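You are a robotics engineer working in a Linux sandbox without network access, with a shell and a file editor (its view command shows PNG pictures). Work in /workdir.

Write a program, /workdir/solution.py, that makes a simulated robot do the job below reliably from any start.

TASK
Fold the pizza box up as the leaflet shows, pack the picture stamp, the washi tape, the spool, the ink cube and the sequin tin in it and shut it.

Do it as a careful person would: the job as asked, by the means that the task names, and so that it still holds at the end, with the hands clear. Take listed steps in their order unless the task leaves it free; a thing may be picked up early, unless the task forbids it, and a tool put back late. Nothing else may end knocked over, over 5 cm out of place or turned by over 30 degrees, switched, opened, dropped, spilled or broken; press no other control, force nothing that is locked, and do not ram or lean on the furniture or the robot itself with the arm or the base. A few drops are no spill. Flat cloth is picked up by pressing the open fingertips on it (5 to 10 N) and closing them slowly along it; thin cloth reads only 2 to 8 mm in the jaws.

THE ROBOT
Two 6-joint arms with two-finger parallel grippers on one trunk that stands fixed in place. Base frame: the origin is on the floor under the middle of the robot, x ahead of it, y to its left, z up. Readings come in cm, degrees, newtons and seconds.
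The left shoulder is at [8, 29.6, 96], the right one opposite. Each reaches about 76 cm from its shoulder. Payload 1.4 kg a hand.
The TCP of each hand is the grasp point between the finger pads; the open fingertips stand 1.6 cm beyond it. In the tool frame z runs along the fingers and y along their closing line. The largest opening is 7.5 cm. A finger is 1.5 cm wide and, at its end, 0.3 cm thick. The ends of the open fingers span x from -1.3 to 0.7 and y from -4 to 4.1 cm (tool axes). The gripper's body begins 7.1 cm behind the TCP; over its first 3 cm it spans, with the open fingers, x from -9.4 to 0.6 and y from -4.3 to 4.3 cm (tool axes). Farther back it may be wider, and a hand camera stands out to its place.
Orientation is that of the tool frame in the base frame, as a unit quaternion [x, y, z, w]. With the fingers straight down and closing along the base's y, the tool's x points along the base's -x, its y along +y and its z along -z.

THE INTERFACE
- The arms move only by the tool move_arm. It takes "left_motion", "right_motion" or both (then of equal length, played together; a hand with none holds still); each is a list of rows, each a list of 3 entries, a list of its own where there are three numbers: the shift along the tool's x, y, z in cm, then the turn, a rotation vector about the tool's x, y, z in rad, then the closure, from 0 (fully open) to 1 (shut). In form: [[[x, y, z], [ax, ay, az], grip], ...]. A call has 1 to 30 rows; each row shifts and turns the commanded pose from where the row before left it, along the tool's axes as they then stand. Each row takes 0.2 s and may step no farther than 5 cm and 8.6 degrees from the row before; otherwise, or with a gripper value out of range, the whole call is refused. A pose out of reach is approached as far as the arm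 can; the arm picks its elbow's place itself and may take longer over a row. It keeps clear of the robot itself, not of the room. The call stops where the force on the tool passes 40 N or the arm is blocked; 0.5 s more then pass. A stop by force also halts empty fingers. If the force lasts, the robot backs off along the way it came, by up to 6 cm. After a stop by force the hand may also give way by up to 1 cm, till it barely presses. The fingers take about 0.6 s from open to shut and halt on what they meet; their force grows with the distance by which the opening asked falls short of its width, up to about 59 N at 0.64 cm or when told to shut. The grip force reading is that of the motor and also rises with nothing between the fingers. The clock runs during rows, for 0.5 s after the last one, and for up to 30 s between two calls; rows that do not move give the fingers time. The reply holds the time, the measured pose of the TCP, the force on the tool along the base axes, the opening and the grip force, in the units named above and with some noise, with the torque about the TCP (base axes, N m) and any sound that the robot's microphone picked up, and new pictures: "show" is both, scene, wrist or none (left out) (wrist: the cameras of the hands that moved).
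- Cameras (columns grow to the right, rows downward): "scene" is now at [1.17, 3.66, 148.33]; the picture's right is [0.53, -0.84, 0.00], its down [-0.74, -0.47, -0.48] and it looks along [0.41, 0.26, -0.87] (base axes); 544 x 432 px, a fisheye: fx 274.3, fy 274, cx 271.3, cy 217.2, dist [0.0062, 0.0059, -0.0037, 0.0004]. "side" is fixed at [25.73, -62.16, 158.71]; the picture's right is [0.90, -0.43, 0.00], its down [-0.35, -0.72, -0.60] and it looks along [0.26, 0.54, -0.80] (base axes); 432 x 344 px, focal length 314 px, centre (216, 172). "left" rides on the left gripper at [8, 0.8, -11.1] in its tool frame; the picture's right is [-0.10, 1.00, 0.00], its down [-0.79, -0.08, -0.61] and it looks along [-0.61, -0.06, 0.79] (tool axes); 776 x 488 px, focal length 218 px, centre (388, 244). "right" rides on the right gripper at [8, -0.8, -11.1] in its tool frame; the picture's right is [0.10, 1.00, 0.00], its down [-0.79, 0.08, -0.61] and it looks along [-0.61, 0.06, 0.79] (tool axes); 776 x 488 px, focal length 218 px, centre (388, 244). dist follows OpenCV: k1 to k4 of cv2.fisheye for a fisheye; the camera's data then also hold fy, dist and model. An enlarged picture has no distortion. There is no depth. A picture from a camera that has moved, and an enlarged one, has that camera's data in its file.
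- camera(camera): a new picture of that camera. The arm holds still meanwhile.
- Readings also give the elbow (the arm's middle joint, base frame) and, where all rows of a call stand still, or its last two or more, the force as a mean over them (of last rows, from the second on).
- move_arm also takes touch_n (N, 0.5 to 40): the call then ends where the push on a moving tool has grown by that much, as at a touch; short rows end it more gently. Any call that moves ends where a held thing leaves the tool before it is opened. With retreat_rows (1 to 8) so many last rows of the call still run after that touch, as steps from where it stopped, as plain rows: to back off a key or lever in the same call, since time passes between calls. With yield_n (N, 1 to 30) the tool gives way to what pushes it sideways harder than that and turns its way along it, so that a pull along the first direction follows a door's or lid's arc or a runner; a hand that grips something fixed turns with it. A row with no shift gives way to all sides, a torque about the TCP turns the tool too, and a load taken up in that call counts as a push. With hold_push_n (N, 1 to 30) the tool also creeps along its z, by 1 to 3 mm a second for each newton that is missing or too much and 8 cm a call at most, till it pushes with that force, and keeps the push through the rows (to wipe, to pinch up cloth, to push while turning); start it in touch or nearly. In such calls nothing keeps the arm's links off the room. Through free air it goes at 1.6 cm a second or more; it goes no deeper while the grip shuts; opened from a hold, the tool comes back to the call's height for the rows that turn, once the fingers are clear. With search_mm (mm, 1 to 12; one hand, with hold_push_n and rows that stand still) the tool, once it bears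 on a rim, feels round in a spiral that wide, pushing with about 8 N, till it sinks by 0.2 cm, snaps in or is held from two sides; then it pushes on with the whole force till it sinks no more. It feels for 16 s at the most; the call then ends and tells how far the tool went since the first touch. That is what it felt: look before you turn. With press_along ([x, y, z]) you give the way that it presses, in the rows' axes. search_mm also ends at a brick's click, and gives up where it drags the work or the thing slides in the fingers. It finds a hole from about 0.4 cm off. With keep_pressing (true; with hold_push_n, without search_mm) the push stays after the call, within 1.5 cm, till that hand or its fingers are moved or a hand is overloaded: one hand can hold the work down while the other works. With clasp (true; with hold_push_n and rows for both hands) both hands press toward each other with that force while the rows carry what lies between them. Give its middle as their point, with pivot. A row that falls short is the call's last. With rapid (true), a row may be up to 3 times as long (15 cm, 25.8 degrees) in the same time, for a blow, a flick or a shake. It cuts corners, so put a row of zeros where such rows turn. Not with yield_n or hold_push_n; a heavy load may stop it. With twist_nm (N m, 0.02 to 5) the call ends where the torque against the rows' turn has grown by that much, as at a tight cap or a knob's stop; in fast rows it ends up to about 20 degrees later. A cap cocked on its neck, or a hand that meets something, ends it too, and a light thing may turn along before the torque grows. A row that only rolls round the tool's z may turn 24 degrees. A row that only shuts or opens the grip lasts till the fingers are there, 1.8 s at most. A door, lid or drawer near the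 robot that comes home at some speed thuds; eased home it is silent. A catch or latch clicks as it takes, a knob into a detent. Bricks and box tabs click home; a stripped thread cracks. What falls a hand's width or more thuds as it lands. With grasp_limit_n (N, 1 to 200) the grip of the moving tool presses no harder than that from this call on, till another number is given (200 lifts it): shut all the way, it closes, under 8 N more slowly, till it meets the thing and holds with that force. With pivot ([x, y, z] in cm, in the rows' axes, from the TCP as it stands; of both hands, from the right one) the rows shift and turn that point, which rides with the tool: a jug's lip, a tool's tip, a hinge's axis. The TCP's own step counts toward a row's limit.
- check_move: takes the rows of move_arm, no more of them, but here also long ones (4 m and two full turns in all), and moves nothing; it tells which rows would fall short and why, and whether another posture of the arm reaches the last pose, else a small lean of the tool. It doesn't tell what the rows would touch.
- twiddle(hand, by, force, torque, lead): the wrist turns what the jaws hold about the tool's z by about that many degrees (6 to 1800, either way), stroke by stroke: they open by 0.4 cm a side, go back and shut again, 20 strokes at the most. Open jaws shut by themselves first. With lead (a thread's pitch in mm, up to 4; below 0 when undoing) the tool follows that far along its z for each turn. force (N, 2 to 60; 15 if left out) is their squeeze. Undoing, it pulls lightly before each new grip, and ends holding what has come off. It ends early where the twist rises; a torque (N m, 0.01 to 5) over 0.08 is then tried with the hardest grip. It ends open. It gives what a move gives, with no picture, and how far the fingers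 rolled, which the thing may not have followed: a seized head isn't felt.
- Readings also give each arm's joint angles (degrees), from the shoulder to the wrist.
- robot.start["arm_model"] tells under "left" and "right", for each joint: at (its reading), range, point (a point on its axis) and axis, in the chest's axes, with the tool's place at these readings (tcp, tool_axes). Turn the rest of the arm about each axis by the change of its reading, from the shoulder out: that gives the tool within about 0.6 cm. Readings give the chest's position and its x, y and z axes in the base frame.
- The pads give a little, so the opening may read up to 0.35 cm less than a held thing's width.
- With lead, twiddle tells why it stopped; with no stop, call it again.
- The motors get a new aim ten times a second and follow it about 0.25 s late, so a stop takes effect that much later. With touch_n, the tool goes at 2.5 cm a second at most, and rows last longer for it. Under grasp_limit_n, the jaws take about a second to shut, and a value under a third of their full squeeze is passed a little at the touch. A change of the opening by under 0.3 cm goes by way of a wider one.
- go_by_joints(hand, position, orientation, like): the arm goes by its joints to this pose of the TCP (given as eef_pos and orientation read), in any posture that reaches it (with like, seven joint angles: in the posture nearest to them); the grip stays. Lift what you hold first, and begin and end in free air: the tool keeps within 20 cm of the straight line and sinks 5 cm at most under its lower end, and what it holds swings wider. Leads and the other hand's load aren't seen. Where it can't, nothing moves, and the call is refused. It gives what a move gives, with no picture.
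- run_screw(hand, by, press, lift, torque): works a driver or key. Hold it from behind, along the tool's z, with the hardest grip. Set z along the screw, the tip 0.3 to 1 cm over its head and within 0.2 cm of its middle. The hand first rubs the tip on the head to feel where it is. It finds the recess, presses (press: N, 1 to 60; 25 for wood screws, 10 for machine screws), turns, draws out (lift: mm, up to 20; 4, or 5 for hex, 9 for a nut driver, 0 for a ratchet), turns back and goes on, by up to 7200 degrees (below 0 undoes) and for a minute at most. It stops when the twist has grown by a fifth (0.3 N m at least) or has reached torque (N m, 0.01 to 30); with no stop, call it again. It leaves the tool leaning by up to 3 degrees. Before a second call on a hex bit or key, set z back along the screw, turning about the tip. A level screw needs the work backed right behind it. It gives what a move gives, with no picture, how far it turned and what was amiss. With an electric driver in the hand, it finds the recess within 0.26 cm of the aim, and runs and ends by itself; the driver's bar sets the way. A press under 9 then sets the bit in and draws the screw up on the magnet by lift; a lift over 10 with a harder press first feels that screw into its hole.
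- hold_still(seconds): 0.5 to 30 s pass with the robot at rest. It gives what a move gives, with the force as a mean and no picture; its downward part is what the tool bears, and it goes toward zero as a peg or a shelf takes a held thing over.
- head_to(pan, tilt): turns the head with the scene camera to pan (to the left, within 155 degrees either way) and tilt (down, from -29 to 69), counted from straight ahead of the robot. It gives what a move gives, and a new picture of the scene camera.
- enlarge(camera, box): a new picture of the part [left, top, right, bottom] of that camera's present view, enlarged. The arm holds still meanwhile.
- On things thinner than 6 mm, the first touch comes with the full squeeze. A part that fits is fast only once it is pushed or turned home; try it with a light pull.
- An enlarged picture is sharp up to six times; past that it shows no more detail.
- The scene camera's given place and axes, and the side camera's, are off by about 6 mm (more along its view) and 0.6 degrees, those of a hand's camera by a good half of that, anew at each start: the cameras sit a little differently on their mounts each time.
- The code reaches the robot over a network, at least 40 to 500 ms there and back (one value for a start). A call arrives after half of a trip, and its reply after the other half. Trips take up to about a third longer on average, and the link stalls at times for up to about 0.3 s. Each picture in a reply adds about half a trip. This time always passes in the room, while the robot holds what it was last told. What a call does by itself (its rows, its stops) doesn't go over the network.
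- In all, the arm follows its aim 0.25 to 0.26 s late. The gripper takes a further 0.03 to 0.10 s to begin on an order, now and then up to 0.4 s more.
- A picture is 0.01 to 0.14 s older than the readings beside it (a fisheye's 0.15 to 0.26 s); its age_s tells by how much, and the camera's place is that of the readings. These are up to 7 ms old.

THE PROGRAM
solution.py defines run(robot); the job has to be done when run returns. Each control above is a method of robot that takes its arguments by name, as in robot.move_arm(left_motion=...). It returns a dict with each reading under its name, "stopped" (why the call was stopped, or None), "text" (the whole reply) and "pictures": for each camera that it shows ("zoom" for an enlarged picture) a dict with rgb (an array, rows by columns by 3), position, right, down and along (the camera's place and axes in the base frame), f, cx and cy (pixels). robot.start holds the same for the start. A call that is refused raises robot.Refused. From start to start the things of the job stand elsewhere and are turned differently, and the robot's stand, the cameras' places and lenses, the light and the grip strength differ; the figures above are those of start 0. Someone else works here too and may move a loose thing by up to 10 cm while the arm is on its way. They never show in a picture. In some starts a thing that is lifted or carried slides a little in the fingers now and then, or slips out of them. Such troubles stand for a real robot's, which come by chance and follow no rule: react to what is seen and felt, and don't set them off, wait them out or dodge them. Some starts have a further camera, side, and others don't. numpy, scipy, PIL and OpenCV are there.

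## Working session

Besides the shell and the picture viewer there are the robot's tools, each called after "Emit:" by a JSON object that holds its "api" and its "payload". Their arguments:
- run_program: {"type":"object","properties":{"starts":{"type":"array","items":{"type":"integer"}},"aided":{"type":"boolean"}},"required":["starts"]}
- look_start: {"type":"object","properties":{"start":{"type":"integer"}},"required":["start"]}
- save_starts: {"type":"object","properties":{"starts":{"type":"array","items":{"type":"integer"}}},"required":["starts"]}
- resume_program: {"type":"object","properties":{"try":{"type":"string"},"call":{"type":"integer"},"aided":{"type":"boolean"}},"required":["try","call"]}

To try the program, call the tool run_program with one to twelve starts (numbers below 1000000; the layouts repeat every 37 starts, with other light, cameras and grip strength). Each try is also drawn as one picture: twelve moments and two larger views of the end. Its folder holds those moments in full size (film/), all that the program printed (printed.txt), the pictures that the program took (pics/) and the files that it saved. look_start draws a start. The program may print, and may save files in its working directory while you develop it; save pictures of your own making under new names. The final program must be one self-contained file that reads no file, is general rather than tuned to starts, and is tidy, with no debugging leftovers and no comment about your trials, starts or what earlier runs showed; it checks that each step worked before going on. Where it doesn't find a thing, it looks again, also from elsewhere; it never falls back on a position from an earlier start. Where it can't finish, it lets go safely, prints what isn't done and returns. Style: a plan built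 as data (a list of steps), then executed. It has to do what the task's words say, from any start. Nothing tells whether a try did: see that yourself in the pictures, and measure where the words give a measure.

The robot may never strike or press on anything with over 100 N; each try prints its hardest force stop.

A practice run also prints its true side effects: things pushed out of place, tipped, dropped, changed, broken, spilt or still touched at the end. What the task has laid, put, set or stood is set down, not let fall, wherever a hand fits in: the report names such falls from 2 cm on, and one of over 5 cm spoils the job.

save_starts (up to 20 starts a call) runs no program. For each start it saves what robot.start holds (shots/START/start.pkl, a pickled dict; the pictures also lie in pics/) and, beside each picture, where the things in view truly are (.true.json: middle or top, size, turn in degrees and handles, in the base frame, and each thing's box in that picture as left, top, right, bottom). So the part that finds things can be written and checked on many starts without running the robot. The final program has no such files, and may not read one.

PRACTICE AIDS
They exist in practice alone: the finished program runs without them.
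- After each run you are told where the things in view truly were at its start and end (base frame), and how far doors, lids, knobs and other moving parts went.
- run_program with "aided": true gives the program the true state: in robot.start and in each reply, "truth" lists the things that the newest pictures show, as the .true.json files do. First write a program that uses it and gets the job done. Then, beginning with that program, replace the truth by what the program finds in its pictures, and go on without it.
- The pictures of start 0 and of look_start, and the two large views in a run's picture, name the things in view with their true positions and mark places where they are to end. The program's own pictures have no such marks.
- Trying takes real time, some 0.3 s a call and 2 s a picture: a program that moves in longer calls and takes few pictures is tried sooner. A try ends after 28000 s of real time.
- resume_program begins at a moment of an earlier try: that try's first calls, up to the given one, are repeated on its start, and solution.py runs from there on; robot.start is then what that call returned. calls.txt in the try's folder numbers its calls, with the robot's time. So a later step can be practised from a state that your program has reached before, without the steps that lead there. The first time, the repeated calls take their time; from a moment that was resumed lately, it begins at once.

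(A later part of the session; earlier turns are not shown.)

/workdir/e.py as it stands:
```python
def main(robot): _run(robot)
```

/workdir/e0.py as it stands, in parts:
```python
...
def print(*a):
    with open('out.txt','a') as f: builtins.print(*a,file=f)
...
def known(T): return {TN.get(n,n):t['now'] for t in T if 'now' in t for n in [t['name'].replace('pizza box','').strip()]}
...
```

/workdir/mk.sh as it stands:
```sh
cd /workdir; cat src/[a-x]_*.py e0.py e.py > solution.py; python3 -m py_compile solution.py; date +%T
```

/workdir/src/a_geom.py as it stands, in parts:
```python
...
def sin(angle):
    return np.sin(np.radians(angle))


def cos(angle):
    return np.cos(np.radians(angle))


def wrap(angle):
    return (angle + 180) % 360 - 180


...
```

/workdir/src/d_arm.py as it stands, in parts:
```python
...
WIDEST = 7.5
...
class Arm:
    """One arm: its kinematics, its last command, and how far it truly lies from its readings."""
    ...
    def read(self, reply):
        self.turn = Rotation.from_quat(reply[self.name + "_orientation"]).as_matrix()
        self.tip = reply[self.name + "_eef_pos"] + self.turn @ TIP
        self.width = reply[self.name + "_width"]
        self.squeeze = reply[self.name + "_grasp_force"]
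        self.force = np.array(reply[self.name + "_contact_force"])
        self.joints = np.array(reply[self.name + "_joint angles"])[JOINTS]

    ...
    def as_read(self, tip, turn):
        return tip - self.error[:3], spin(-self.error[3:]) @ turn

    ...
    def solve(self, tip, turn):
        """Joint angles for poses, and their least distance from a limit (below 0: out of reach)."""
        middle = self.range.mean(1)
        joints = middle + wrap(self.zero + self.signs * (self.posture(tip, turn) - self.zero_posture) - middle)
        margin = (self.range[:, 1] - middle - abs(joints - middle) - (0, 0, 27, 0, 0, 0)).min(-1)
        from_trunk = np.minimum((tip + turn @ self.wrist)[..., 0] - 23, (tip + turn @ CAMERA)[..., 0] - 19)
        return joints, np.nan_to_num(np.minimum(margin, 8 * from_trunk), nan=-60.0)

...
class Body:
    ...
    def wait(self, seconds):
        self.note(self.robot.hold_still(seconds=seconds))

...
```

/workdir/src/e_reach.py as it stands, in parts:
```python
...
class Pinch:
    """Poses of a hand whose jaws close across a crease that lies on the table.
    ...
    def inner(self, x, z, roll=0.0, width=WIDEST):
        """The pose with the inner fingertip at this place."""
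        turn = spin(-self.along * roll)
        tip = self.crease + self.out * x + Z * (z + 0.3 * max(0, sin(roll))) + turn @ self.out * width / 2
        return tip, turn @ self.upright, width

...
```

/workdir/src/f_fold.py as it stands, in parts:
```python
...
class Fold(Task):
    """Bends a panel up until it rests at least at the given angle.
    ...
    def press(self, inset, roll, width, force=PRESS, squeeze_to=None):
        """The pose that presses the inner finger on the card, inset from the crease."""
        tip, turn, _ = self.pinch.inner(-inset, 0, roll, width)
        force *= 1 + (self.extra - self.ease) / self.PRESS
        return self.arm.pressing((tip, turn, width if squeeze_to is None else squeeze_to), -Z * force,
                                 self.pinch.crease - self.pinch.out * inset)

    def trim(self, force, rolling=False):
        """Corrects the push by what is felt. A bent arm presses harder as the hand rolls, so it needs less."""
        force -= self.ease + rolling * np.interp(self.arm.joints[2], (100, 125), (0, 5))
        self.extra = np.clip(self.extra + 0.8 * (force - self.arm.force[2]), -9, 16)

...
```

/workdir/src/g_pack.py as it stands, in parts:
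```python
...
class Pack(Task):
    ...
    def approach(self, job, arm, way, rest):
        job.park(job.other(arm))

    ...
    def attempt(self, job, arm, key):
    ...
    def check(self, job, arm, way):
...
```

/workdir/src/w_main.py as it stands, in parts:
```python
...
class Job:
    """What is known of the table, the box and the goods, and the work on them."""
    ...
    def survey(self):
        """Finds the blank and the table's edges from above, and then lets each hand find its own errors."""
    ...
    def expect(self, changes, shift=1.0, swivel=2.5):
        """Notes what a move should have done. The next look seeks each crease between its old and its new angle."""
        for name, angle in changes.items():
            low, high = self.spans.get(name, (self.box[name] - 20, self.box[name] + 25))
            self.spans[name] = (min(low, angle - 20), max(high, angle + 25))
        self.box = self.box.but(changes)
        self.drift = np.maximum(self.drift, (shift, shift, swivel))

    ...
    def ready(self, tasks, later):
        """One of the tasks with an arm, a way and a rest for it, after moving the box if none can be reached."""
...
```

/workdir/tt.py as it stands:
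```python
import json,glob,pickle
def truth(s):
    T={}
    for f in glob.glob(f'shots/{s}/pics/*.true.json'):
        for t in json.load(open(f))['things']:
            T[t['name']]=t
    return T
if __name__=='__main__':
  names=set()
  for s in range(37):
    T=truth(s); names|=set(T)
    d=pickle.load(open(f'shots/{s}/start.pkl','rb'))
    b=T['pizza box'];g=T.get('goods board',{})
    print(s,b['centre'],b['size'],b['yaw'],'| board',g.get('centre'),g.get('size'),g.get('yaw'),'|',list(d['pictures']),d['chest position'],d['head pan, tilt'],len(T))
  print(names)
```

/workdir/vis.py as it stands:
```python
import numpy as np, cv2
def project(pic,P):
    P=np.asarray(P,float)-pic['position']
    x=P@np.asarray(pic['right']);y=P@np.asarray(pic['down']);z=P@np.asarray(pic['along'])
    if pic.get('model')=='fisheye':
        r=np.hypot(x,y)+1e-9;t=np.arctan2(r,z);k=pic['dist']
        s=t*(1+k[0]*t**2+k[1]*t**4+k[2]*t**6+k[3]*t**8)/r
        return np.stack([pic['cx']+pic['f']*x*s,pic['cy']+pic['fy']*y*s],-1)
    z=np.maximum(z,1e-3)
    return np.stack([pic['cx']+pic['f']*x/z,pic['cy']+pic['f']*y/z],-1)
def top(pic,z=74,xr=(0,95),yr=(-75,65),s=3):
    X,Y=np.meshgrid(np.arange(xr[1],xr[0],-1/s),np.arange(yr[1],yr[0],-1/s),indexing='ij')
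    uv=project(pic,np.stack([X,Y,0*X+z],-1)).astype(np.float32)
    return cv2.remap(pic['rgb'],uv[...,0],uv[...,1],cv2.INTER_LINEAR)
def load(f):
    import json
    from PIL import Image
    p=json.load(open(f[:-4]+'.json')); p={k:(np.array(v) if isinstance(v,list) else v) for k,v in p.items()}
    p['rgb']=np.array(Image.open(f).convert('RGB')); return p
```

```bash
cd /workdir && ls runs/094_start6; cat fl.py; head -30 e0.py; cat runs/094_start6/out.txt | head -40; cat rs.py
```

```text
calls.txt
data.pkl
film
film.png
log.pkl
out.txt
pics
pics.pkl
printed.txt
solution.py
# RUN ARM FROM TO crease : compact force log
from dev import *
import sys
exec(open('src/x_dbg.py').read())
run,n=sys.argv[1:3]
L=pickle.load(open(f'runs/{run}/log.pkl','rb'));D=pickle.load(open(f'runs/{run}/data.pkl','rb'))
looks={d['call'] for d in D}
for i,(r,c) in list(enumerate(L))[int(sys.argv[3]):int(sys.argv[4])]:
    K={TN.get(k,k):t.get('now') for t in r.get('truth',[]) for k in [t['name'].replace('pizza box','').strip()]}
    T=Rotation.from_quat(r[n+'_orientation']).as_matrix();t=r[n+'_eef_pos']+T@TIP
    if i in looks: print(f"\n{i} el{r[n+'_joint angles'][3]:.0f}",end=': ')
    print(f"[F{r[n+'_contact_force'][2]:.0f}/{np.hypot(*r[n+'_contact_force'][:2]):.0f} z{c[n][0][2]-74:.1f} w{r[n+'_width']:.1f}/{r[n+'_grasp_force']:.0f} a{K.get(sys.argv[5]) or 0:.0f}{'!'*bool(r['stopped'])}]",end='')
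print()
LOG=[];DATA=[];PICS=[];CALLS=[0];LAST={}
import builtins,traceback
def print(*a):
    with open('out.txt','a') as f: builtins.print(*a,file=f)
_note=Body.note
def note(s,r):
    _note(s,r);LOG.append(({k:v for k,v in r.items() if k!='pictures'},{a.name:a.command for a in s.arms}))
    if r['stopped'] or 'out of reach' in r['text']: print('  !!',len(LOG),str(r['stopped'])[:60],[l[:80] for l in r['text'].split('\n') if 'out of reach' in l])
    if r.get('heard'): print('  ))',len(LOG),str(r['heard'])[:60])
Body.note=note
def flush():
    pickle.dump(LOG,open('log.pkl','wb'));pickle.dump(DATA,open('data.pkl','wb'));pickle.dump(PICS,open('pics.pkl','wb'))
def jpg(pic): return dict(pic,rgb=cv2.imencode('.jpg',pic['rgb'],[1,97])[1])
def short(s): return s.replace('right ','R').replace('left ','L').replace('front e','fe').replace('back e','be')
def known(T): return {TN.get(n,n):t['now'] for t in T if 'now' in t for n in [t['name'].replace('pizza box','').strip()]}
_glance=Job.glance
def glance(job,arm):
    d=dict(expected=dict(job.box),spans=dict(job.spans),drift=job.drift,tip=arm.tip,turn=arm.turn,before=arm.error,errors=list(arm.errors[-20:]),arm=arm.name,call=len(LOG),width=arm.width,joints=arm.joints,room=dict(vars(job.room),barred=set()),
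           mounts={a.name:a.mount for a in job.body.arms},both={a.name:a.error for a in job.body.arms},resting=job.resting and (job.resting[0].name,*job.resting[1:]),commands={a.name:a.command for a in job.body.arms},clicks=job.body.clicks,goods=dict(job.goods))
    out=box,e,m=_glance(job,arm);r=job.robot.last;T=r.get('truth',[]);K=known(T)
    DATA.append(dict(d,pic=jpg(arm.view(r['pictures'][arm.name])),box=dict(box),error=e,truth=T,match=m,n=CALLS[0]))
    ch=[k for k in box if abs(wrap(box[k]-LAST.get(k,0)))>(.9 if k in('x','y') else 3)]
    LAST.update({k:box[k] for k in ch})
    bad=[f'{k} {box[k]:.0f}!={K[k]:.0f}' for k in K if abs(box[k]-K[k])>6]
    if ch or bad or m.get('all',0)<.65: print(f" L{len(DATA)-1} c{CALLS[0]}/{len(LOG)} t{job.body.reply['clock']:.0f} {arm.name[0]} m{m.get('all',0):.1f}",short(' '.join([f'{k} {box[k]:.0f}' for k in ch]+bad)))
    return out
Job.glance=glance
_sb=Job.shift_box
def sb(job,arm,way,goal):
    print('shift',arm.name,way.key,place_of(job.box).round(0),goal.round(0));_sb(job,arm,way,goal)
variant 7 22 1.3
 el115 -0>1 
 el115 1>6 
 el114 6>7 26/5.9/6/7 21/5.9/5/13 17/5.0/0/7 23/4.9/0/7 
 el115 7>10 
 el112 10>21 26/6.1/6/11 21/6.0/4/18 22/5.9/5/32 19/5.7/4/45 
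 el110 21>26 25/6.6/5/22 21/6.1/5/26 21/5.4/5/41 20/5.0/1/52 
 el109 26>30 27/5.6/17/28 18/5.1/5/34 21/5.0/0/47 20/5.0/0/57 
variant 5 22 1.3
 el109 23>29 27/5.7/0/25 17/5.0/0/29 19/5.0/0/39 20/5.0/0/49 
 el107 29>30 27/5.5/8/30 18/5.5/3/36 22/5.0/0/46 21/5.0/0/56 
 el106 30>30 26/5.7/6/32 19/5.0/3/34 21/5.0/0/47 22/5.0/0/57 
 el107 30>33 24/6.0/10/32 20/5.6/8/40 20/5.0/0/52 20/5.0/0/62 
variant 9 22 1.3
 el107 26>33 26/6.4/10/26 19/6.0/8/35 !
variant 7 16 1.3
 el108 10>17 25/6.7/9/10 13/6.6/6/18 11/5.0/2/30 13/5.0/0/40 
 el107 17>20 22/6.6/5/18 14/6.3/6/25 12/5.0/3/37 13/4.9/0/48 
 el106 20>20 24/6.4/12/20 14/6.3/5/28 12/4.9/1/34 12/4.9/1/44 
 el105 20>20 24/6.4/12/20 15/6.4/6/28 10/5.0/0/32 12/5.0/0/41 
variant 8 24 2.5
 el106 10>17 28/6.7/10/10 23/6.6/6/18 21/5.9/7/34 22/5.2/5/45 
 el105 17>20 29/5.9/15/18 23/5.2/8/22 22/5.1/4/35 22/5.0/0/48 
 el104 20>22 30/5.9/15/21 24/5.2/10/24 22/5.1/4/38 22/5.0/0/51 
 el104 22>23 28/6.6/6/22 23/6.2/9/30 21/5.5/6/45 !
variant 12 27 1.3
 el118 16>24 27/6.7/8/16 25/6.3/13/24 24/5.5/7/40 27/5.0/0/52 
 el117 24>24 28/6.8/14/23 25/6.2/10/33 24/5.6/8/50 27/4.9/0/24 
 el115 24>33 27/6.7/11/25 26/6.5/12/34 24/5.6/7/51 27/5.0/0/64 
# python3 rs.py RUN LOOK 'code'  -> writes e.py resuming after that look
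import sys,pickle,numpy as np
d=pickle.load(open(f'runs/{sys.argv[1]}/data.pkl','rb'))[int(sys.argv[2])]
d['both'][d['arm']]=d['error']
def pl(v):
    if isinstance(v,dict): return {k:pl(x) for k,x in v.items()}
    if isinstance(v,tuple): return tuple(map(pl,v))
    if isinstance(v,(np.ndarray,np.generic)): return np.round(v,5).tolist()
    return v
S={k:pl(d[k]) for k in('box','room','clicks','goods','mounts','both','commands','resting','n')}
open('e.py','w').write(f'def main(robot):\n    job=resumed(robot,{S})\n    job.goods={{k:(np.array(v[0]),v[1]) for k,v in job.goods.items()}}\n'+''.join('    '+l+'\n' for l in sys.argv[3].split('\n')))
print('call',d['n'])
```

```bash
cd /workdir && tail -42 runs/094_start6/solution.py | cut -c1-220; head -30 runs/093_start6/out.txt; python3 fl.py 093_start6 right 8 130 'right side' | cut -c1-330
```

```text
        job.work(plan[i][1],[t for _,l in plan[i+1:i+2] for t in l]);print('done',plan[i][0])
_run=run
def run(robot):
    try: main(Counted(robot))
    except Trouble as t: print('TROUBLE',t)
    except Exception: print(traceback.format_exc()[-900:])
    finally: flush()
_oh=Pack.overhang
def oh(s,arm,yaw,lean):
    o=_oh(s,arm,yaw,lean);print(' overhang',round(o@toward(yaw),2));return o
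Pack.overhang=oh
V={}
def lift(self,x,z):
    arm,pinch,move=self.arm,self.pinch,self.move
    inset=min(self.depth+.5,WIDEST-.55-x);N=V['N'];tight=5.0;T=V['log']
    def rec(): T.append(f"{arm.force[2]:.0f}/{arm.width:.1f}/{arm.squeeze:.0f}/{known(self.body.reply['truth']).get(self.name,-1):.0f}")
    move(pinch.inner(-inset,1),pinch.inner(-inset,.3),self.press(inset,0,WIDEST,12),self.press(inset,0,WIDEST,N),*[self.press(inset,0,6.8,N,tight)]*8,grasp_limit_n=V['S'])
    self.trim(N);rec();inset+=arm.width-6.8
    for roll in (6,12,18,24,30):
        move(*[self.press(inset,roll,arm.width-.1,N,tight)]*2,swing=V['sw']);self.trim(N)
        if roll in (6,18,30): rec()
    move(*[self.press(inset,30,arm.width,N,tight)]*10)
    return inset,30,30+np.degrees(np.arcsin(min(1,(z+inset*.5)/self.depth)))
Fold.lift=lift
def main(robot):
    global print
    P=print;print=lambda *a:0
    job=Job(robot);job.survey()
    name='right side' if abs(wrap(job.box['yaw']))>90 else 'left side'
    t=Fold(name,5.13,62,140)
    def tr(): return known(robot.last['truth']).get(name,-1)
    for S,N,sw in ((7,22,1.3),(5,22,1.3),(9,22,1.3),(7,16,1.3),(8,24,2.5),(12,27,1.3)):
        V.update(S=S,N=N,sw=sw);P('variant',S,N,sw);n=0
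        for i in range(9):
            _,arm,way,rest=job.ready([t],[]);t.approach(job,arm,way,rest)
            a=tr()
            if a>32 or n>3: break
            V['log']=[];st=job.body.stops;t.ease=0;t.attempt(job,arm,way.key);t.check(job,arm,way);n+=bool(V['log'])
            P(f' el{arm.joints[2]:.0f} {a:.0f}>{tr():.0f}',*V['log'],'!'*(job.body.stops-st))
        p=Pinch(job.box,name,*way.key);a=job.box[name]
        job.body.move(arm,p.inner(2,7,0,1),*(p.inner(4.2*cos(q)-1,4.2*sin(q),0,1) for q in np.linspace(a+10,-3,7)),pace=.6);job.body.wait(8);job.body.move(arm,p.inner(3,5,0,1))
        job.expect({name:8});t.lifted_from=None
 L0 c10/5 t16 r m1.0 x 50 y -17 yaw 178
 spot 21 ink cube [39.5 24.7 74.8] [-0.   0.3]
 spot 23 spool [43.4 15.8 74.8] [0.2 0.2]
 spot 25 washi tape [52.  14.2 74.8] [0.3 0.1]
 spot 27 sequin tin [45.1 31.4 74.8] [0.2 0.4]
 spot 29 picture stamp [48.7 22.8 74.8] [0.4 0.3]
 L3 c44/23 t74 r m1.0 Rside 8
 L4 c53/31 t91 r m1.0 Rside 19
 L12 c125/95 t222 r m1.0 lid -3 Rside 22
 L14 c143/111 t254 r m1.0 x 51
 L15 c152/119 t270 r m0.8 Rside 26
 L19 c188/151 t334 r m0.8 x 52
 L21 c199/160 t352 r m0.8 x 54 front 3
stopped, as the right side did not come right in 18 attempts; not done: stand the sides up, crease the sides, turn the ears in, raise the front wall, roll the inner wall into its slots, stand the wings and the flap up, pack the goods, raise the back wall, shut the lid, press the tabs home
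[F1/1 z23.0 w7.5/0 a0]
9 el112: [F1/1 z23.0 w7.5/0 a0][F-0/4 z4.3 w7.5/0 a0]
11 el116: [F2/5 z4.4 w7.5/0 a0][F-1/3 z1.9 w7.5/0 a0][F7/6 z0.6 w7.5/0 a0][F8/8 z0.5 w7.5/0 a0][F9/8 z0.5 w7.5/1 a0][F30/5 z-2.0 w7.4/0 a0][F30/4 z-2.0 w7.0/14 a0][F20/1 z-0.5 w6.4/10 a17][F18/1 z-0.5 w4.9/0 a4][F22/0 z-1.3 w4.5/0 a4][F-4/6 z1.4 w7.5/0 a4][F-2/3 z4.4 w7.5/0 a4]
23 el114: [F1/3 z4.4 w7.5/0 a4][F25/4 z-1.3 w6.6/2 a4][F21/3 z-0.4 w6.4/9 a15][F19/2 z-0.4 w6.3/10 a23][F22/2 z-0.6 w6.2/6 a30][F21/1 z-1.1 w5.9/0 a16][F-1/5 z1.4 w7.5/0 a16][F-2/1 z4.4 w7.5/0 a16]
31 el114: [F-0/3 z4.4 w7.5/0 a16][F26/4 z-1.3 w6.6/4 a16][F19/3 z-0.4 w6.5/9 a27][F20/1 z-0.4 w6.1/4 a34][F22/2 z-0.6 w6.0/0 a41][F20/2 z-1.2 w5.5/0 a18][F-3/6 z1.4 w7.5/0 a18][F-1/1 z5.0 w7.5/0 a18]
39 el114: [F2/1 z4.4 w7.5/0 a18][F26/3 z-1.3 w6.6/7 a18][F18/3 z-0.4 w6.0/2 a25][F23/2 z-0.5 w6.0/6 a24][F20/3 z-0.6 w5.9/0 a18][F18/2 z-1.4 w5.2/0 a18][F-3/4 z1.4 w7.5/0 a18][F1/3 z5.0 w7.5/0 a18]
47 el114: [F1/1 z4.4 w7.5/0 a18][F26/3 z-1.3 w6.5/0 a18][F18/3 z-0.4 w6.3/7 a21][F20/1 z-0.5 w6.0/0 a18][F23/1 z-0.8 w5.9/0 a18][F21/1 z-1.4 w5.5/0 a18][F-3/7 z1.4 w7.5/0 a18][F-1/0 z5.1 w7.5/0 a18]
55 el114: [F2/0 z4.4 w7.5/0 a18][F27/3 z-1.3 w6.7/8 a18][F17/3 z-0.3 w6.1/6 a29][F20/2 z-0.5 w6.0/9 a23][F21/2 z-0.7 w5.8/6 a31][F22/1 z-1.5 w5.5/1 a41][F-2/4 z1.4 w7.5/0 a19][F-1/1 z5.0 w7.5/0 a19]
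63 el113: [F1/1 z4.4 w7.5/0 a19][F26/2 z-1.3 w6.5/1 a19][F19/3 z-0.4 w6.4/9 a30][F22/2 z-0.5 w6.2/8 a38][F20/2 z-0.5 w6.0/0 a20][F21/3 z-1.4 w5.4/0 a19][F-3/4 z1.4 w7.5/0 a19][F-0/1 z5.2 w7.5/0 a19]
71 el113: [F1/1 z4.4 w7.5/0 a19][F27/2 z-1.3 w6.6/0 a20][F17/4 z-0.3 w6.3/8 a31][F22/2 z-0.5 w6.3/0 a20][F20/3 z-0.6 w6.0/0 a20][F21/4 z-1.5 w5.4/0 a20][F-4/5 z1.4 w7.5/0 a20][F-2/1 z5.2 w7.5/0 a20]
79 el113: [F1/1 z4.4 w7.5/0 a20][F27/2 z-1.3 w6.5/2 a20][F18/3 z-0.3 w6.4/9 a31][F22/2 z-0.4 w6.4/0 a21][F21/0 z-0.5 w5.9/0 a19][F19/1 z-1.2 w5.4/0 a19][F0/0 z1.4 w7.5/0 a19][F1/2 z5.3 w7.5/0 a19]
87 el114: [F0/2 z4.4 w7.5/0 a19][F27/4 z-1.3 w6.6/5 a19][F18/1 z-0.4 w6.4/0 a20][F20/2 z-0.5 w5.9/7 a27][F22/2 z-0.8 w5.9/0 a19][F20/2 z-1.4 w5.2/0 a19][F-2/3 z1.4 w7.5/0 a19][F1/3 z5.1 w7.5/0 a19]
95 el113: [F1/0 z4.4 w7.5/0 a19][F26/4 z-1.3 w6.5/1 a20][F19/2 z-0.4 w6.3/8 a31][F20/2 z-0.5 w6.2/1 a40][F21/2 z-0.7 w5.9/6 a37][F22/2 z-1.5 w5.5/0 a46][F-1/4 z1.4 w7.5/0 a22][F0/1 z5.2 w7.5/0 a22]
103 el112: [F2/1 z4.5 w7.5/0 a22][F26/2 z-1.3 w6.6/7 a22][F17/3 z-0.4 w6.1/4 a33][F21/1 z-0.6 w5.7/2 a41][F22/1 z-0.8 w5.7/0 a46][F20/3 z-1.4 w5.1/0 a23][F-2/6 z1.4 w7.5/0 a23][F0/3 z5.3 w7.5/0 a23]
111 el112: [F2/1 z4.5 w7.5/0 a23][F26/2 z-1.3 w6.8/0 a23][F17/1 z-0.4 w6.1/4 a26][F21/2 z-0.6 w6.0/0 a33][F23/0 z-0.8 w5.8/0 a24][F21/3 z-1.4 w5.3/0 a24][F-2/4 z1.4 w7.5/0 a24][F-0/3 z5.4 w7.5/0 a24]
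119 el111: [F1/1 z4.6 w7.5/0 a24][F26/2 z-1.3 w6.5/0 a24][F18/3 z-0.4 w6.1/6 a27][F21/1 z-0.6 w6.0/1 a35][F22/1 z-0.8 w5.8/0 a24][F20/3 z-1.5 w5.2/0 a24][F-3/5 z1.4 w7.5/0 a24][F-0/1 z5.5 w7.5/0 a24]
127 el112: [F0/1 z4.6 w7.5/0 a24][F28/4 z-1.3 w6.8/0 a24][F17/4 z-0.3 w6.2/6 a36]
```

```bash
cd /workdir && cat > e.py <<'EOF'
V={}
def lift(self,x,z):
    arm,pinch,move=self.arm,self.pinch,self.move
    inset=min(self.depth+.5,WIDEST-.55-x);N=V['N'];tight=x+.1;T=V['log']
    def rec(): T.append(f"{arm.force[2]:.0f}/{arm.width:.1f}/{arm.squeeze:.0f}/{known(self.body.reply['truth']).get(self.name,-1):.0f}")
    move(pinch.inner(-inset,1),pinch.inner(-inset,.3),self.press(inset,0,WIDEST,12),self.press(inset,0,WIDEST,N),*[self.press(inset,0,6.8,N,6.4)]*5,grasp_limit_n=V['S'])
    rec();inset+=arm.width-6.8+V['lead']
    top=max(r for r in (30,36,42) if r==30 or arm.solve(*arm.as_read(*self.press(inset,r,5.5,N)[:2]))[1]>1 and arm.solve(*arm.as_read(*pinch.inner(-inset,0,r,5.5)[:2]))[1]>1)
    for roll in range(6,top+1,6):
        move(*[self.press(inset,roll,arm.width-.1,N,tight)]*1,swing=1.5);self.trim(N)
        if roll in (6,18,30,top): rec()
    move(*[self.press(inset,top,arm.width,N,tight)]*15)
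    return inset,top,top+np.degrees(np.arcsin(min(1,(z+inset*.2)/self.depth)))
Fold.lift=lift
def main(robot):
    global print
    P=print;print=lambda *a:0
    job=Job(robot);job.survey()
    name='right side' if abs(wrap(job.box['yaw']))>90 else 'left side'
    t=Fold(name,5.13,62,140)
    def tr(): return known(robot.last['truth']).get(name,-1)
    for S,N,lead in ((12,23,0),(7,23,0),(12,23,1.2),(7,23,1.2),(10,16,.6)):
        V.update(S=S,N=N,lead=lead);P('variant',S,N,lead);n=0
        for i in range(7):
            _,arm,way,rest=job.ready([t],[]);t.approach(job,arm,way,rest)
            a=tr()
            if a>37 or n>2: break
            V['log']=[];st=job.body.stops;t.ease=0;x=job.box['x'];t.attempt(job,arm,way.key);t.check(job,arm,way);n+=bool(V['log'])
            P(f' el{arm.joints[2]:.0f} {a:.0f}>{tr():.0f}',*V['log'],'!'*(job.body.stops-st),f"{job.box['x']-x:.1f}")
        p=Pinch(job.box,name,*way.key);a=job.box[name]
        job.body.move(arm,p.inner(2,7,0,1),*(p.inner(4.2*cos(q)-1,4.2*sin(q),0,1) for q in np.linspace(a+10,-3,7)),pace=.6);job.body.wait(12);job.body.move(arm,p.inner(3,5,0,1))
        job.expect({name:8});t.lifted_from=None
EOF
sh mk.sh
```

```text
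00:40:07
```

Emit:
{"api": "run_program", "payload": {"starts": [6,9,19], "aided": true}}

```text
start 6: the program ran to its end; ended at 422 s after 203 calls; force stops 5, the hardest at 58 N; side effects: none; picture: runs/095_start6/film.png
truly, at the start (base frame, cm): pizza box middle [49.9, -17.3, 74.1], turned 178.0 degrees; picture stamp middle [48.3, 22.5, 75.9], turned -153.0 degrees; pizza box inside top [49.9, -17.5, 74.3], turned 178.0 degrees; washi tape middle [51.8, 14.0, 75.7], turned -159.0 degrees; spool middle [43.2, 15.6, 76.3], turned -159.0 degrees; ink cube middle [39.5, 24.4, 75.8], turned -168.0 degrees; sequin tin middle [44.9, 31.0, 75.9], turned -159.0 degrees; goods board middle [45.1, 21.2, 74.4], turned -159.0 degrees; pizza box right front ear middle [39.6, -5.7, 74.1], turned to -0.0 degrees (shut 90.0, open 0.0); pizza box right side middle [39.2, -16.9, 74.1], turned to -0.0 degrees (shut 90.0, open 0.0); pizza box front wall middle [50.3, -6.1, 74.1], turned to -0.0 degrees (shut 90.0, open 0.0); pizza box right back ear middle [38.8, -28.1, 74.1], turned to 0.0 degrees (shut 90.0, open 0.0); pizza box wall top middle [50.4, -3.2, 74.1], turned to -0.0 degrees (shut 90.0, open 0.0); pizza box inner wall middle [50.5, -0.4, 74.1], turned to -0.0 degrees (shut 90.0, open 0.0); pizza box back wall middle [49.4, -28.5, 74.1], turned to -0.0 degrees (shut 90.0, open 0.0); pizza box right lid wing middle [39.3, -39.2, 74.1], turned to 0.0 degrees (shut 90.0, open 0.0)
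truly, at the end (base frame, cm): pizza box middle [50.0, -13.4, 74.1], turned -169.0 degrees; picture stamp middle [48.3, 22.5, 75.9], turned -153.0 degrees; pizza box inside top [50.0, -13.5, 74.3], turned -169.0 degrees; washi tape middle [51.8, 14.0, 75.7], turned -159.0 degrees; spool middle [43.2, 15.6, 76.3], turned -159.0 degrees; ink cube middle [39.5, 24.4, 75.8], turned -168.0 degrees; sequin tin middle [44.9, 31.0, 75.9], turned -159.0 degrees; pizza box right side middle [40.3, -15.3, 76.0], turned to 47.4 degrees (shut 90.0, open 0.0); pizza box right back ear middle [42.5, -26.3, 76.0], turned to 0.7 degrees (shut 90.0, open 0.0); pizza box right front ear middle [38.1, -4.3, 76.0], turned to 0.0 degrees (shut 90.0, open 0.0); pizza box back wall middle [52.2, -24.4, 74.2], turned to 0.1 degrees (shut 90.0, open 0.0); pizza box front wall middle [47.8, -2.4, 74.2], turned to 0.6 degrees (shut 90.0, open 0.0); pizza box wall top middle [47.2, 0.5, 74.2], turned to -0.3 degrees (shut 90.0, open 0.0); pizza box inner wall middle [46.6, 3.3, 74.2], turned to -0.3 degrees (shut 90.0, open 0.0); pizza box left side middle [60.5, -11.2, 74.2], turned to 0.3 degrees (shut 90.0, open 0.0); pizza box right lid wing middle [44.9, -37.1, 74.2], turned to 1.3 degrees (shut 90.0, open 0.0)
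truly, parts that move: pizza box right front ear turns from 90 (shut) to 0 (open) degrees: -0 at the start, -0.1 to 0.1 on the way, 0 at the end; pizza box right side turns from 90 (shut) to 0 (open) degrees: -0 at the start, -0 to 93.6 on the way, 47.4 at the end; pizza box front wall turns from 90 (shut) to 0 (open) degrees: -0 at the start, -0 to 1.7 on the way, 0.6 at the end; pizza box right back ear turns from 90 (shut) to 0 (open) degrees: 0 at the start, 0 to 0.9 on the way, 0.7 at the end; pizza box wall top turns from 90 (shut) to 0 (open) degrees: -0 at the start, -0.3 to -0 on the way, -0.3 at the end; pizza box inner wall turns from 90 (shut) to 0 (open) degrees: -0 at the start, -0.3 to -0 on the way, -0.3 at the end; pizza box back wall turns from 90 (shut) to 0 (open) degrees: -0 at the start, -0 to 4.8 on the way, 0.1 at the end; pizza box right lid wing turns from 90 (shut) to 0 (open) degrees: 0 at the start, 0 to 1.8 on the way, 1.3 at the end

start 9: the program ran to its end; ended at 345 s after 169 calls; force stops 3, the hardest at 44 N; side effects: none; picture: runs/095_start9/film.png
truly, at the start (base frame, cm): pizza box middle [45.2, -19.1, 74.1], turned 172.0 degrees; picture stamp middle [51.9, 18.2, 75.9], turned 163.0 degrees; pizza box inside top [45.2, -19.2, 74.3], turned 172.0 degrees; washi tape middle [48.5, 9.7, 75.7], turned 157.0 degrees; spool middle [43.5, 16.8, 76.3], turned 157.0 degrees; ink cube middle [47.1, 25.7, 75.8], turned 148.0 degrees; sequin tin middle [55.6, 26.7, 75.9], turned 157.0 degrees; pizza box right front ear middle [36.2, -6.4, 74.1], turned to -0.0 degrees (shut 90.0, open 0.0); pizza box right side middle [34.6, -17.5, 74.1], turned to -0.0 degrees (shut 90.0, open 0.0); pizza box front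 wall middle [46.8, -7.9, 74.1], turned to -0.0 degrees (shut 90.0, open 0.0); pizza box wall top middle [47.2, -5.1, 74.1], turned to -0.0 degrees (shut 90.0, open 0.0); pizza box inner wall middle [47.6, -2.3, 74.1], turned to -0.0 degrees (shut 90.0, open 0.0); pizza box right back ear middle [33.0, -28.6, 74.1], turned to 0.0 degrees (shut 90.0, open 0.0); pizza box back wall middle [43.6, -30.2, 74.1], turned to -0.0 degrees (shut 90.0, open 0.0); pizza box left front ear middle [57.4, -9.5, 74.1], turned to -0.0 degrees (shut 90.0, open 0.0); pizza box left side middle [55.8, -20.6, 74.1], turned to -0.0 degrees (shut 90.0, open 0.0)
truly, at the end (base frame, cm): pizza box middle [57.9, -21.0, 74.1], turned 157.0 degrees; picture stamp middle [51.9, 18.2, 75.9], turned 163.0 degrees; pizza box inside top [57.8, -21.2, 74.3], turned 157.0 degrees; washi tape middle [48.5, 9.7, 75.7], turned 157.0 degrees; spool middle [43.5, 16.8, 76.3], turned 157.0 degrees; ink cube middle [47.1, 25.7, 75.8], turned 148.0 degrees; sequin tin middle [55.6, 26.7, 75.9], turned 157.0 degrees; pizza box right side middle [48.6, -17.0, 75.8], turned to 40.4 degrees (shut 90.0, open 0.0); pizza box right back ear middle [44.2, -27.3, 75.8], turned to 0.3 degrees (shut 90.0, open 0.0); pizza box right front ear middle [53.1, -6.7, 75.8], turned to 0.0 degrees (shut 90.0, open 0.0); pizza box back wall middle [53.5, -31.3, 74.2], turned to 0.1 degrees (shut 90.0, open 0.0); pizza box front wall middle [62.4, -10.7, 74.2], turned to 0.2 degrees (shut 90.0, open 0.0); pizza box right lid wing middle [40.2, -37.6, 74.2], turned to 1.3 degrees (shut 90.0, open 0.0); pizza box wall top middle [63.5, -8.0, 74.2], turned to -0.2 degrees (shut 90.0, open 0.0); pizza box lid middle [49.2, -41.1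, 74.2], turned to -0.1 degrees (shut 90.0, open 0.0); pizza box left side middle [67.8, -25.3, 74.2], turned to 0.2 degrees (shut 90.0, open 0.0)
truly, parts that move: pizza box right front ear turns from 90 (shut) to 0 (open) degrees: -0 at the start, -0 to 0.1 on the way, 0 at the end; pizza box right side turns from 90 (shut) to 0 (open) degrees: -0 at the start, -0 to 91.5 on the way, 40.4 at the end; pizza box front wall turns from 90 (shut) to 0 (open) degrees: -0 at the start, -0 to 1.6 on the way, 0.2 at the end; pizza box wall top turns from 90 (shut) to 0 (open) degrees: -0 at the start, -0.2 to -0 on the way, -0.2 at the end; pizza box inner wall turns from 90 (shut) to 0 (open) degrees: -0 at the start, -0.1 to -0 on the way, -0.1 at the end; pizza box right back ear turns from 90 (shut) to 0 (open) degrees: 0 at the start, 0 to 0.3 on the way, 0.3 at the end; pizza box back wall turns from 90 (shut) to 0 (open) degrees: -0 at the start, -0 to 4.7 on the way, 0.1 at the end; pizza box left front ear turns from 90 (shut) to 0 (open) degrees: -0 at the start, -0 to -0 on the way, -0 at the end

start 19: the program ran to its end; ended at 352 s after 176 calls; force stops 2, the hardest at 46 N; side effects: none; picture: runs/095_start19/film.png
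truly, at the start (base frame, cm): pizza box middle [44.1, -30.7, 74.1], turned -13.0 degrees; picture stamp middle [55.0, 14.4, 75.9], turned 101.0 degrees; pizza box inside top [44.2, -30.5, 74.3], turned -13.0 degrees; washi tape middle [45.9, 13.4, 75.7], turned 95.0 degrees; spool middle [49.8, 21.1, 76.3], turned 95.0 degrees; ink cube middle [59.4, 22.2, 75.8], turned 86.0 degrees; sequin tin middle [64.2, 15.2, 75.9], turned 95.0 degrees; pizza box left back ear middle [36.1, -17.4, 74.1], turned to 0.0 degrees (shut 90.0, open 0.0); pizza box left lid wing middle [39.5, -6.8, 74.1], turned to 0.0 degrees (shut 90.0, open 0.0); pizza box left side middle [33.7, -28.3, 74.1], turned to -0.0 degrees (shut 90.0, open 0.0); pizza box back wall middle [46.6, -19.7, 74.1], turned to -0.0 degrees (shut 90.0, open 0.0); pizza box lid middle [48.9, -9.3, 74.1], turned to 0.0 degrees (shut 90.0, open 0.0); pizza box lid flap middle [51.1, 0.7, 74.1], turned to 0.0 degrees (shut 90.0, open 0.0); pizza box left front ear middle [31.2, -39.3, 74.1], turned to -0.0 degrees (shut 90.0, open 0.0); pizza box right lid wing middle [58.4, -11.0, 74.1], turned to 0.0 degrees (shut 90.0, open 0.0); pizza box right back ear middle [57.0, -22.1, 74.1], turned to 0.0 degrees (shut 90.0, open 0.0)
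truly, at the end (base frame, cm): pizza box middle [48.6, -32.1, 74.2], turned -10.0 degrees; picture stamp middle [55.0, 14.4, 75.9], turned 101.0 degrees; pizza box inside top [48.7, -32.0, 74.3], turned -10.0 degrees; washi tape middle [45.9, 13.4, 75.7], turned 95.0 degrees; spool middle [49.8, 21.1, 76.3], turned 95.0 degrees; ink cube middle [59.4, 22.2, 75.8], turned 86.0 degrees; sequin tin middle [64.2, 15.2, 75.9], turned 95.0 degrees; pizza box left side middle [38.3, -30.3, 75.2], turned to 24.6 degrees (shut 90.0, open 0.0); pizza box left back ear middle [40.3, -19.3, 75.3], turned to 1.0 degrees (shut 90.0, open 0.0); pizza box left front ear middle [36.3, -41.4, 75.2], turned to 0.2 degrees (shut 90.0, open 0.0); pizza box back wall middle [50.6, -21.1, 74.2], turned to -0.0 degrees (shut 90.0, open 0.0); pizza box front wall middle [46.7, -43.2, 74.2], turned to 0.7 degrees (shut 90.0, open 0.0); pizza box wall top middle [46.1, -46.0, 74.2], turned to -0.1 degrees (shut 90.0, open 0.0); pizza box inner wall middle [45.6, -48.8, 74.2], turned to -0.0 degrees (shut 90.0, open 0.0); pizza box left lid wing middle [43.0, -8.5, 74.2], turned to 1.5 degrees (shut 90.0, open 0.0); pizza box right side middle [59.2, -34.0, 74.2], turned to 0.1 degrees (shut 90.0, open 0.0)
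truly, parts that move: pizza box left back ear turns from 90 (shut) to 0 (open) degrees: 0 at the start, 0 to 1.1 on the way, 1 at the end; pizza box left lid wing turns from 90 (shut) to 0 (open) degrees: 0 at the start, 0 to 1.9 on the way, 1.5 at the end; pizza box left side turns from 90 (shut) to 0 (open) degrees: -0 at the start, -0 to 92.9 on the way, 24.6 at the end; pizza box back wall turns from 90 (shut) to 0 (open) degrees: -0 at the start, -0 to 4.9 on the way, -0 at the end; pizza box lid turns from 90 (shut) to 0 (open) degrees: 0 at the start, 0 to 0 on the way, 0 at the end; pizza box lid flap turns from 90 (shut) to 0 (open) degrees: 0 at the start, 0 to 0 on the way, 0 at the end; pizza box left front ear turns from 90 (shut) to 0 (open) degrees: -0 at the start, -0 to 0.2 on the way, 0.2 at the end; pizza box right lid wing turns from 90 (shut) to 0 (open) degrees: 0 at the start, 0 to 0 on the way, 0 at the end
```

```bash
cd /workdir; for s in 6 9 19; do cat runs/095_start$s/out.txt; done
```

```text
variant 12 23 0
 el115 -0>6  0.3
 el113 6>16 28/6.8/0/6 23/6.4/9/14 22/6.3/10/30 16/5.1/0/16  0.1
 el113 16>21 28/6.6/0/16 25/6.5/11/23 20/6.0/7/39 19/4.9/0/21  0.1
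 el112 21>27 28/6.9/0/22 22/6.5/10/31 24/5.5/8/47 22/4.8/0/54  0.7
variant 7 23 0
 el110 21>30 26/6.7/11/22 24/6.6/5/30 20/5.6/6/46 24/4.8/1/57  1.1
 el106 30>31 26/6.5/2/31 24/6.0/5/38 16/4.7/4/46 ! 2.5
 el126 30>39 26/6.4/0/30 22/5.7/8/37 19/4.6/5/52 23/4.5/0/65 23/4.5/0/71  0.5
variant 12 23 1.2
 el125 27>33 25/6.4/0/27 24/6.1/10/38 28/4.9/0/45 19/4.7/2/49 20/4.7/2/56 ! 1.7
 el119 33>53 26/6.6/1/36 27/4.8/1/68 20/4.5/0/83 22/4.4/0/93  0.1
variant 7 23 1.2
variant 10 16 0.6
 el122 25>33 26/6.9/0/25 19/6.1/6/37 10/4.9/3/35 14/4.8/1/47 25/4.7/0/47 ! 3.3
 el109 33>52 24/6.4/0/42 21/4.6/2/72 13/4.6/1/83 21/4.3/0/94  1.1
variant 12 23 0
 el117 -0>9  1.2
 el113 9>16 25/6.6/16/9 24/6.6/13/17 23/6.4/9/33 24/5.1/0/39 23/5.0/0/16  0.9
 el111 16>23 31/6.6/0/16 23/6.5/13/24 24/6.2/7/41 22/5.0/0/50 ! 2.3
 el112 23>29 27/6.7/9/23 26/6.6/11/31 21/5.9/8/48 20/5.0/5/50 22/4.9/2/56  0.8
variant 7 23 0
 el111 23>28 28/6.5/2/24 28/5.8/12/33 18/5.2/7/34 21/4.7/0/29 ! 1.3
 el106 28>35 27/6.6/4/28 25/6.2/8/36 18/5.2/7/53 22/4.7/0/66  0.5
 el106 35>42 28/6.8/0/35 26/5.6/5/48 20/5.2/0/66 22/5.1/0/76  -0.0
variant 12 23 1.2
 el106 28>37 28/6.6/4/29 27/6.3/12/42 18/5.3/3/58 19/4.9/0/64  1.1
 el102 37>49 28/6.5/4/38 24/4.4/2/74 20/4.3/0/87 ! 3.4
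variant 7 23 1.2
variant 10 16 0.6
variant 12 23 0
 el124 -0>8  0.8
 el122 8>14 26/6.6/16/8 24/6.6/14/16 24/6.3/9/32 25/5.2/0/14 21/5.1/0/14  0.2
 el122 14>16 28/6.7/11/15 27/6.6/7/23 ! 0.2
 el120 16>20 29/6.7/15/16 27/6.7/10/24 23/6.3/8/41 22/5.0/0/20 22/4.9/0/20  0.3
variant 7 23 0
 el119 15>21 31/6.8/7/16 29/6.8/5/25 22/5.7/8/37 20/5.0/0/21 23/4.9/0/21  0.7
 el117 21>28 30/6.7/5/21 27/6.7/3/30 25/5.6/4/37 20/5.0/3/49 20/5.0/0/55  0.6
 el116 28>34 31/6.8/0/29 28/5.7/8/37 22/4.8/4/50 21/4.7/0/64  0.6
variant 12 23 1.2
 el114 25>32 28/6.8/14/26 30/6.5/14/38 20/5.7/6/56 20/4.8/0/32  1.0
 el111 32>52 29/6.5/5/38 28/5.3/3/62 25/4.5/0/84 22/4.5/0/93  0.1
variant 7 23 1.2
variant 10 16 0.6
 el112 27>41 23/6.7/8/27 21/4.8/2/58 17/4.7/0/72 15/4.7/0/80  0.1
```

```bash
cd /workdir && cat > t8.py <<'EOF'
from dev import *
import sys,glob
for run in sorted(glob.glob(f'runs/{sys.argv[1]}_start*')):
    L=pickle.load(open(run+'/log.pkl','rb'))
    for i,(r,c) in enumerate(L):
        if r['stopped'] and 'force' in r['stopped']:
            n='right' if 'right' in r['stopped'] else 'left'
            o=[]
            for q,_ in L[i-2:i+1]:
                T=Rotation.from_quat(q[n+'_orientation']).as_matrix()
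                o.append(f"roll{abs(np.degrees(np.arcsin(T[2,1]))):.0f} F{q[n+'_contact_force'][2]:.0f} w{q[n+'_width']:.1f} t{q['clock']:.1f}")
            print(run[9:],i,f"el{r[n+'_joint angles'][3]:.0f}",re.findall(r'\d+',r['stopped']),*o,sep=' | ')
EOF
python3 t8.py 095
```

```text
start19 | 37 | el113 | ['3', '40'] | roll3 F28 w6.7 t86.7 | roll8 F27 w6.6 t88.0 | roll10 F6 w6.4 t89.2
start19 | 118 | el119 | ['23', '46'] | roll2 F-0 w7.5 t262.8 | roll2 F0 w7.5 t264.7 | roll0 F4 w2.1 t271.3
start6 | 78 | el56 | ['3', '40'] | roll18 F16 w4.7 t187.3 | roll25 F23 w4.6 t188.7 | roll30 F6 w4.6 t190.3
start6 | 112 | el70 | ['2', '58'] | roll40 F20 w4.7 t270.0 | roll40 F23 w4.7 t273.8 | roll39 F-1 w7.5 t274.9
start6 | 128 | el128 | ['23', '47'] | roll2 F-1 w7.5 t301.8 | roll2 F-0 w7.5 t304.0 | roll3 F6 w2.0 t310.7
start6 | 147 | el64 | ['2', '46'] | roll35 F25 w4.7 t367.1 | roll35 F15 w4.7 t370.8 | roll35 F2 w6.7 t371.9
start6 | 162 | el115 | ['23', '40'] | roll3 F-0 w7.5 t397.1 | roll3 F2 w7.5 t399.2 | roll3 F6 w2.1 t406.1
start9 | 41 | el58 | ['3', '44'] | roll25 F19 w5.1 t95.5 | roll32 F22 w5.0 t96.9 | roll34 F2 w5.0 t98.4
start9 | 69 | el55 | ['3', '40'] | roll26 F21 w5.2 t160.9 | roll32 F21 w4.7 t162.8 | roll39 F2 w4.8 t164.4
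start9 | 119 | el41 | ['3', '43'] | roll19 F20 w4.3 t269.0 | roll25 F21 w4.3 t270.4 | roll28 F1 w4.4 t271.9
```

```bash
cd /workdir && cat > t9.py <<'EOF'
from dev import *
import sys
exec(open('src/x_dbg.py').read())
run,n=sys.argv[1:3]
L=pickle.load(open(f'runs/{run}/log.pkl','rb'))
st=pickle.load(open(f'shots/{int(run.split("start")[1])%37}/start.pkl','rb'));a=Arm(n,st)
for i in range(int(sys.argv[3]),int(sys.argv[4])):
    r,c=L[i];a.read(r);jc,m=a.solve(*c[n][:2])
    print(i,a.force.round(0),a.joints.round(0),(jc-a.joints).round(1),round(float(m)),a.tip.round(1),a.width,a.squeeze,(r['stopped'] or '')[:150])
EOF
python3 t9.py 095_start9 right 34 42;python3 t9.py 095_start9 right 62 70;python3 t9.py 095_start19 right 34 38
```

```text
34 [-1.  0.  1.] [ 27.  29. 111.  37.  87. -52.] [-0.   0.2 -0.4  0.2  0.2 -0.2] 37 [ 37.3 -16.9  78.2] 7.48 0.0 
35 [-6.  5. 31.] [ 27.  36. 112.  31.  87. -52.] [-0.4  1.3  0.6 -0.8 -4.1 -0.7] 36 [ 37.2 -17.1  73.8] 6.63 0.0 
36 [-1.  2. 23.] [ 25.  40. 105.  39.  84. -54.] [-0.3  1.2  0.7 -1.8 -3.3 -1. ] 42 [ 37.5 -17.1  74.2] 6.46 13.3 
37 [-2.  2. 21.] [ 23.  43.  98.  47.  80. -56.] [-0.2  1.4  0.1 -2.4 -2.5 -1.5] 44 [ 37.6 -17.2  74.5] 6.35 8.8 
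38 [-0.  2. 24.] [ 21.  48.  89.  56.  77. -59.] [-0.   1.1  0.5 -4.6 -1.8 -2. ] 37 [ 37.8 -17.2  74.7] 6.15 6.6 
39 [-4.  1. 19.] [ 20.  54.  81.  65.  74. -62.] [-0.1  1.1 -0.  -5.8 -0.5 -2.4] 29 [ 37.7 -17.1  74.8] 5.09 2.1 
40 [-3.  1. 22.] [ 18.  61.  70.  76.  72. -65.] [-0.1  1.3  0.  -9.6  0.5 -2.9] 22 [ 37.9 -17.3  74.9] 5.03 0.0 
41 [-3. -0.  2.] [ 18.  67.  58.  83.  70. -64.] [-0.7  2.8  0.4 -8.8  0.4 -7.7] 14 [ 39.4 -16.6  75.4] 5.04 0.0 stopped in row 3 (right hand): the force on the tool passed its limit at 44 N (the readings are from after the stop); the commanded pose is now the me
62 [-3. -1.  0.] [ 18.  28. 112.  28.  75. -53.] [-0.1 -0.  -0.1  0.2 -0.3 -0.2] 36 [ 41.3 -17.   78.6] 7.5 0.0 
63 [-3. -1. 28.] [ 18.  35. 113.  22.  75. -54.] [-0.2  1.2  0.5  2.  -1.5  0.3] 35 [ 40.9 -17.4  74. ] 6.53 1.5 
64 [ 0.  3. 28.] [ 16.  38. 106.  32.  71. -56.] [ 0.1  1.2  0.8  0.2 -0.2  0.1] 42 [ 41.  -17.4  74.5] 5.81 12.3 
65 [-2.  1. 20.] [ 15.  42.  98.  41.  68. -58.] [-0.3  1.2  0.  -1.3  0.6 -0.6] 48 [ 41.1 -17.3  74.9] 5.23 8.0 
66 [-2.  1. 18.] [ 13.  48.  88.  53.  64. -60.] [-0.   0.9  0.4 -4.3  2.2 -1.1] 40 [ 41.1 -17.3  75.2] 5.21 7.0 
67 [-4.  2. 21.] [ 12.  54.  79.  62.  62. -62.] [-0.1  1.2 -0.1 -5.8  2.6 -1.9] 32 [ 41.2 -17.4  75.3] 5.17 5.0 
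68 [ 4.  2. 21.] [ 11.  61.  68.  72.  60. -64.] [-0.1  1.2 -0.4 -7.6  3.4 -2.5] 24 [ 41.3 -17.5  75.3] 4.71 0.1 
69 [8. 1. 2.] [ 10.  68.  55.  83.  57. -63.] [-0.2  2.3 -1.1 -9.6  5.1 -7.5] 14 [ 41.5 -17.1  75.9] 4.85 0.1 stopped in row 3 (right hand): the force on the tool passed its limit at 40 N (the readings are from after the stop); the commanded pose is now the me
34 [ 1. -1.  0.] [ 10.  23. 122.  37.  91. -65.] [ 0.2 -0.1  0.   0.   0.1 -0.1] 26 [ 35.1 -29.   78.1] 7.45 0.0 
35 [-1.  3. 28.] [ 10.  31. 123.  30.  90. -65.] [-0.1  1.1  0.7 -0.3 -3.9 -0.5] 25 [ 34.8 -29.1  73.9] 6.67 11.1 
36 [-1.  4. 27.] [  9.  34. 116.  38.  88. -66.] [-0.2  1.1  0.6 -1.6 -3.7 -1.1] 32 [ 35.  -29.1  74.4] 6.63 7.4 
37 [-0.  1.  6.] [  8.  35. 113.  42.  88. -67.] [-0.9  4.  -4.1  2.3 -3.9 -2.2] 39 [ 35.1 -29.1  74.9] 6.42 0.6 stopped in row 3 (right hand): the force on the tool passed its limit at 40 N (the readings are from after the stop); the commanded pose is now the me
```

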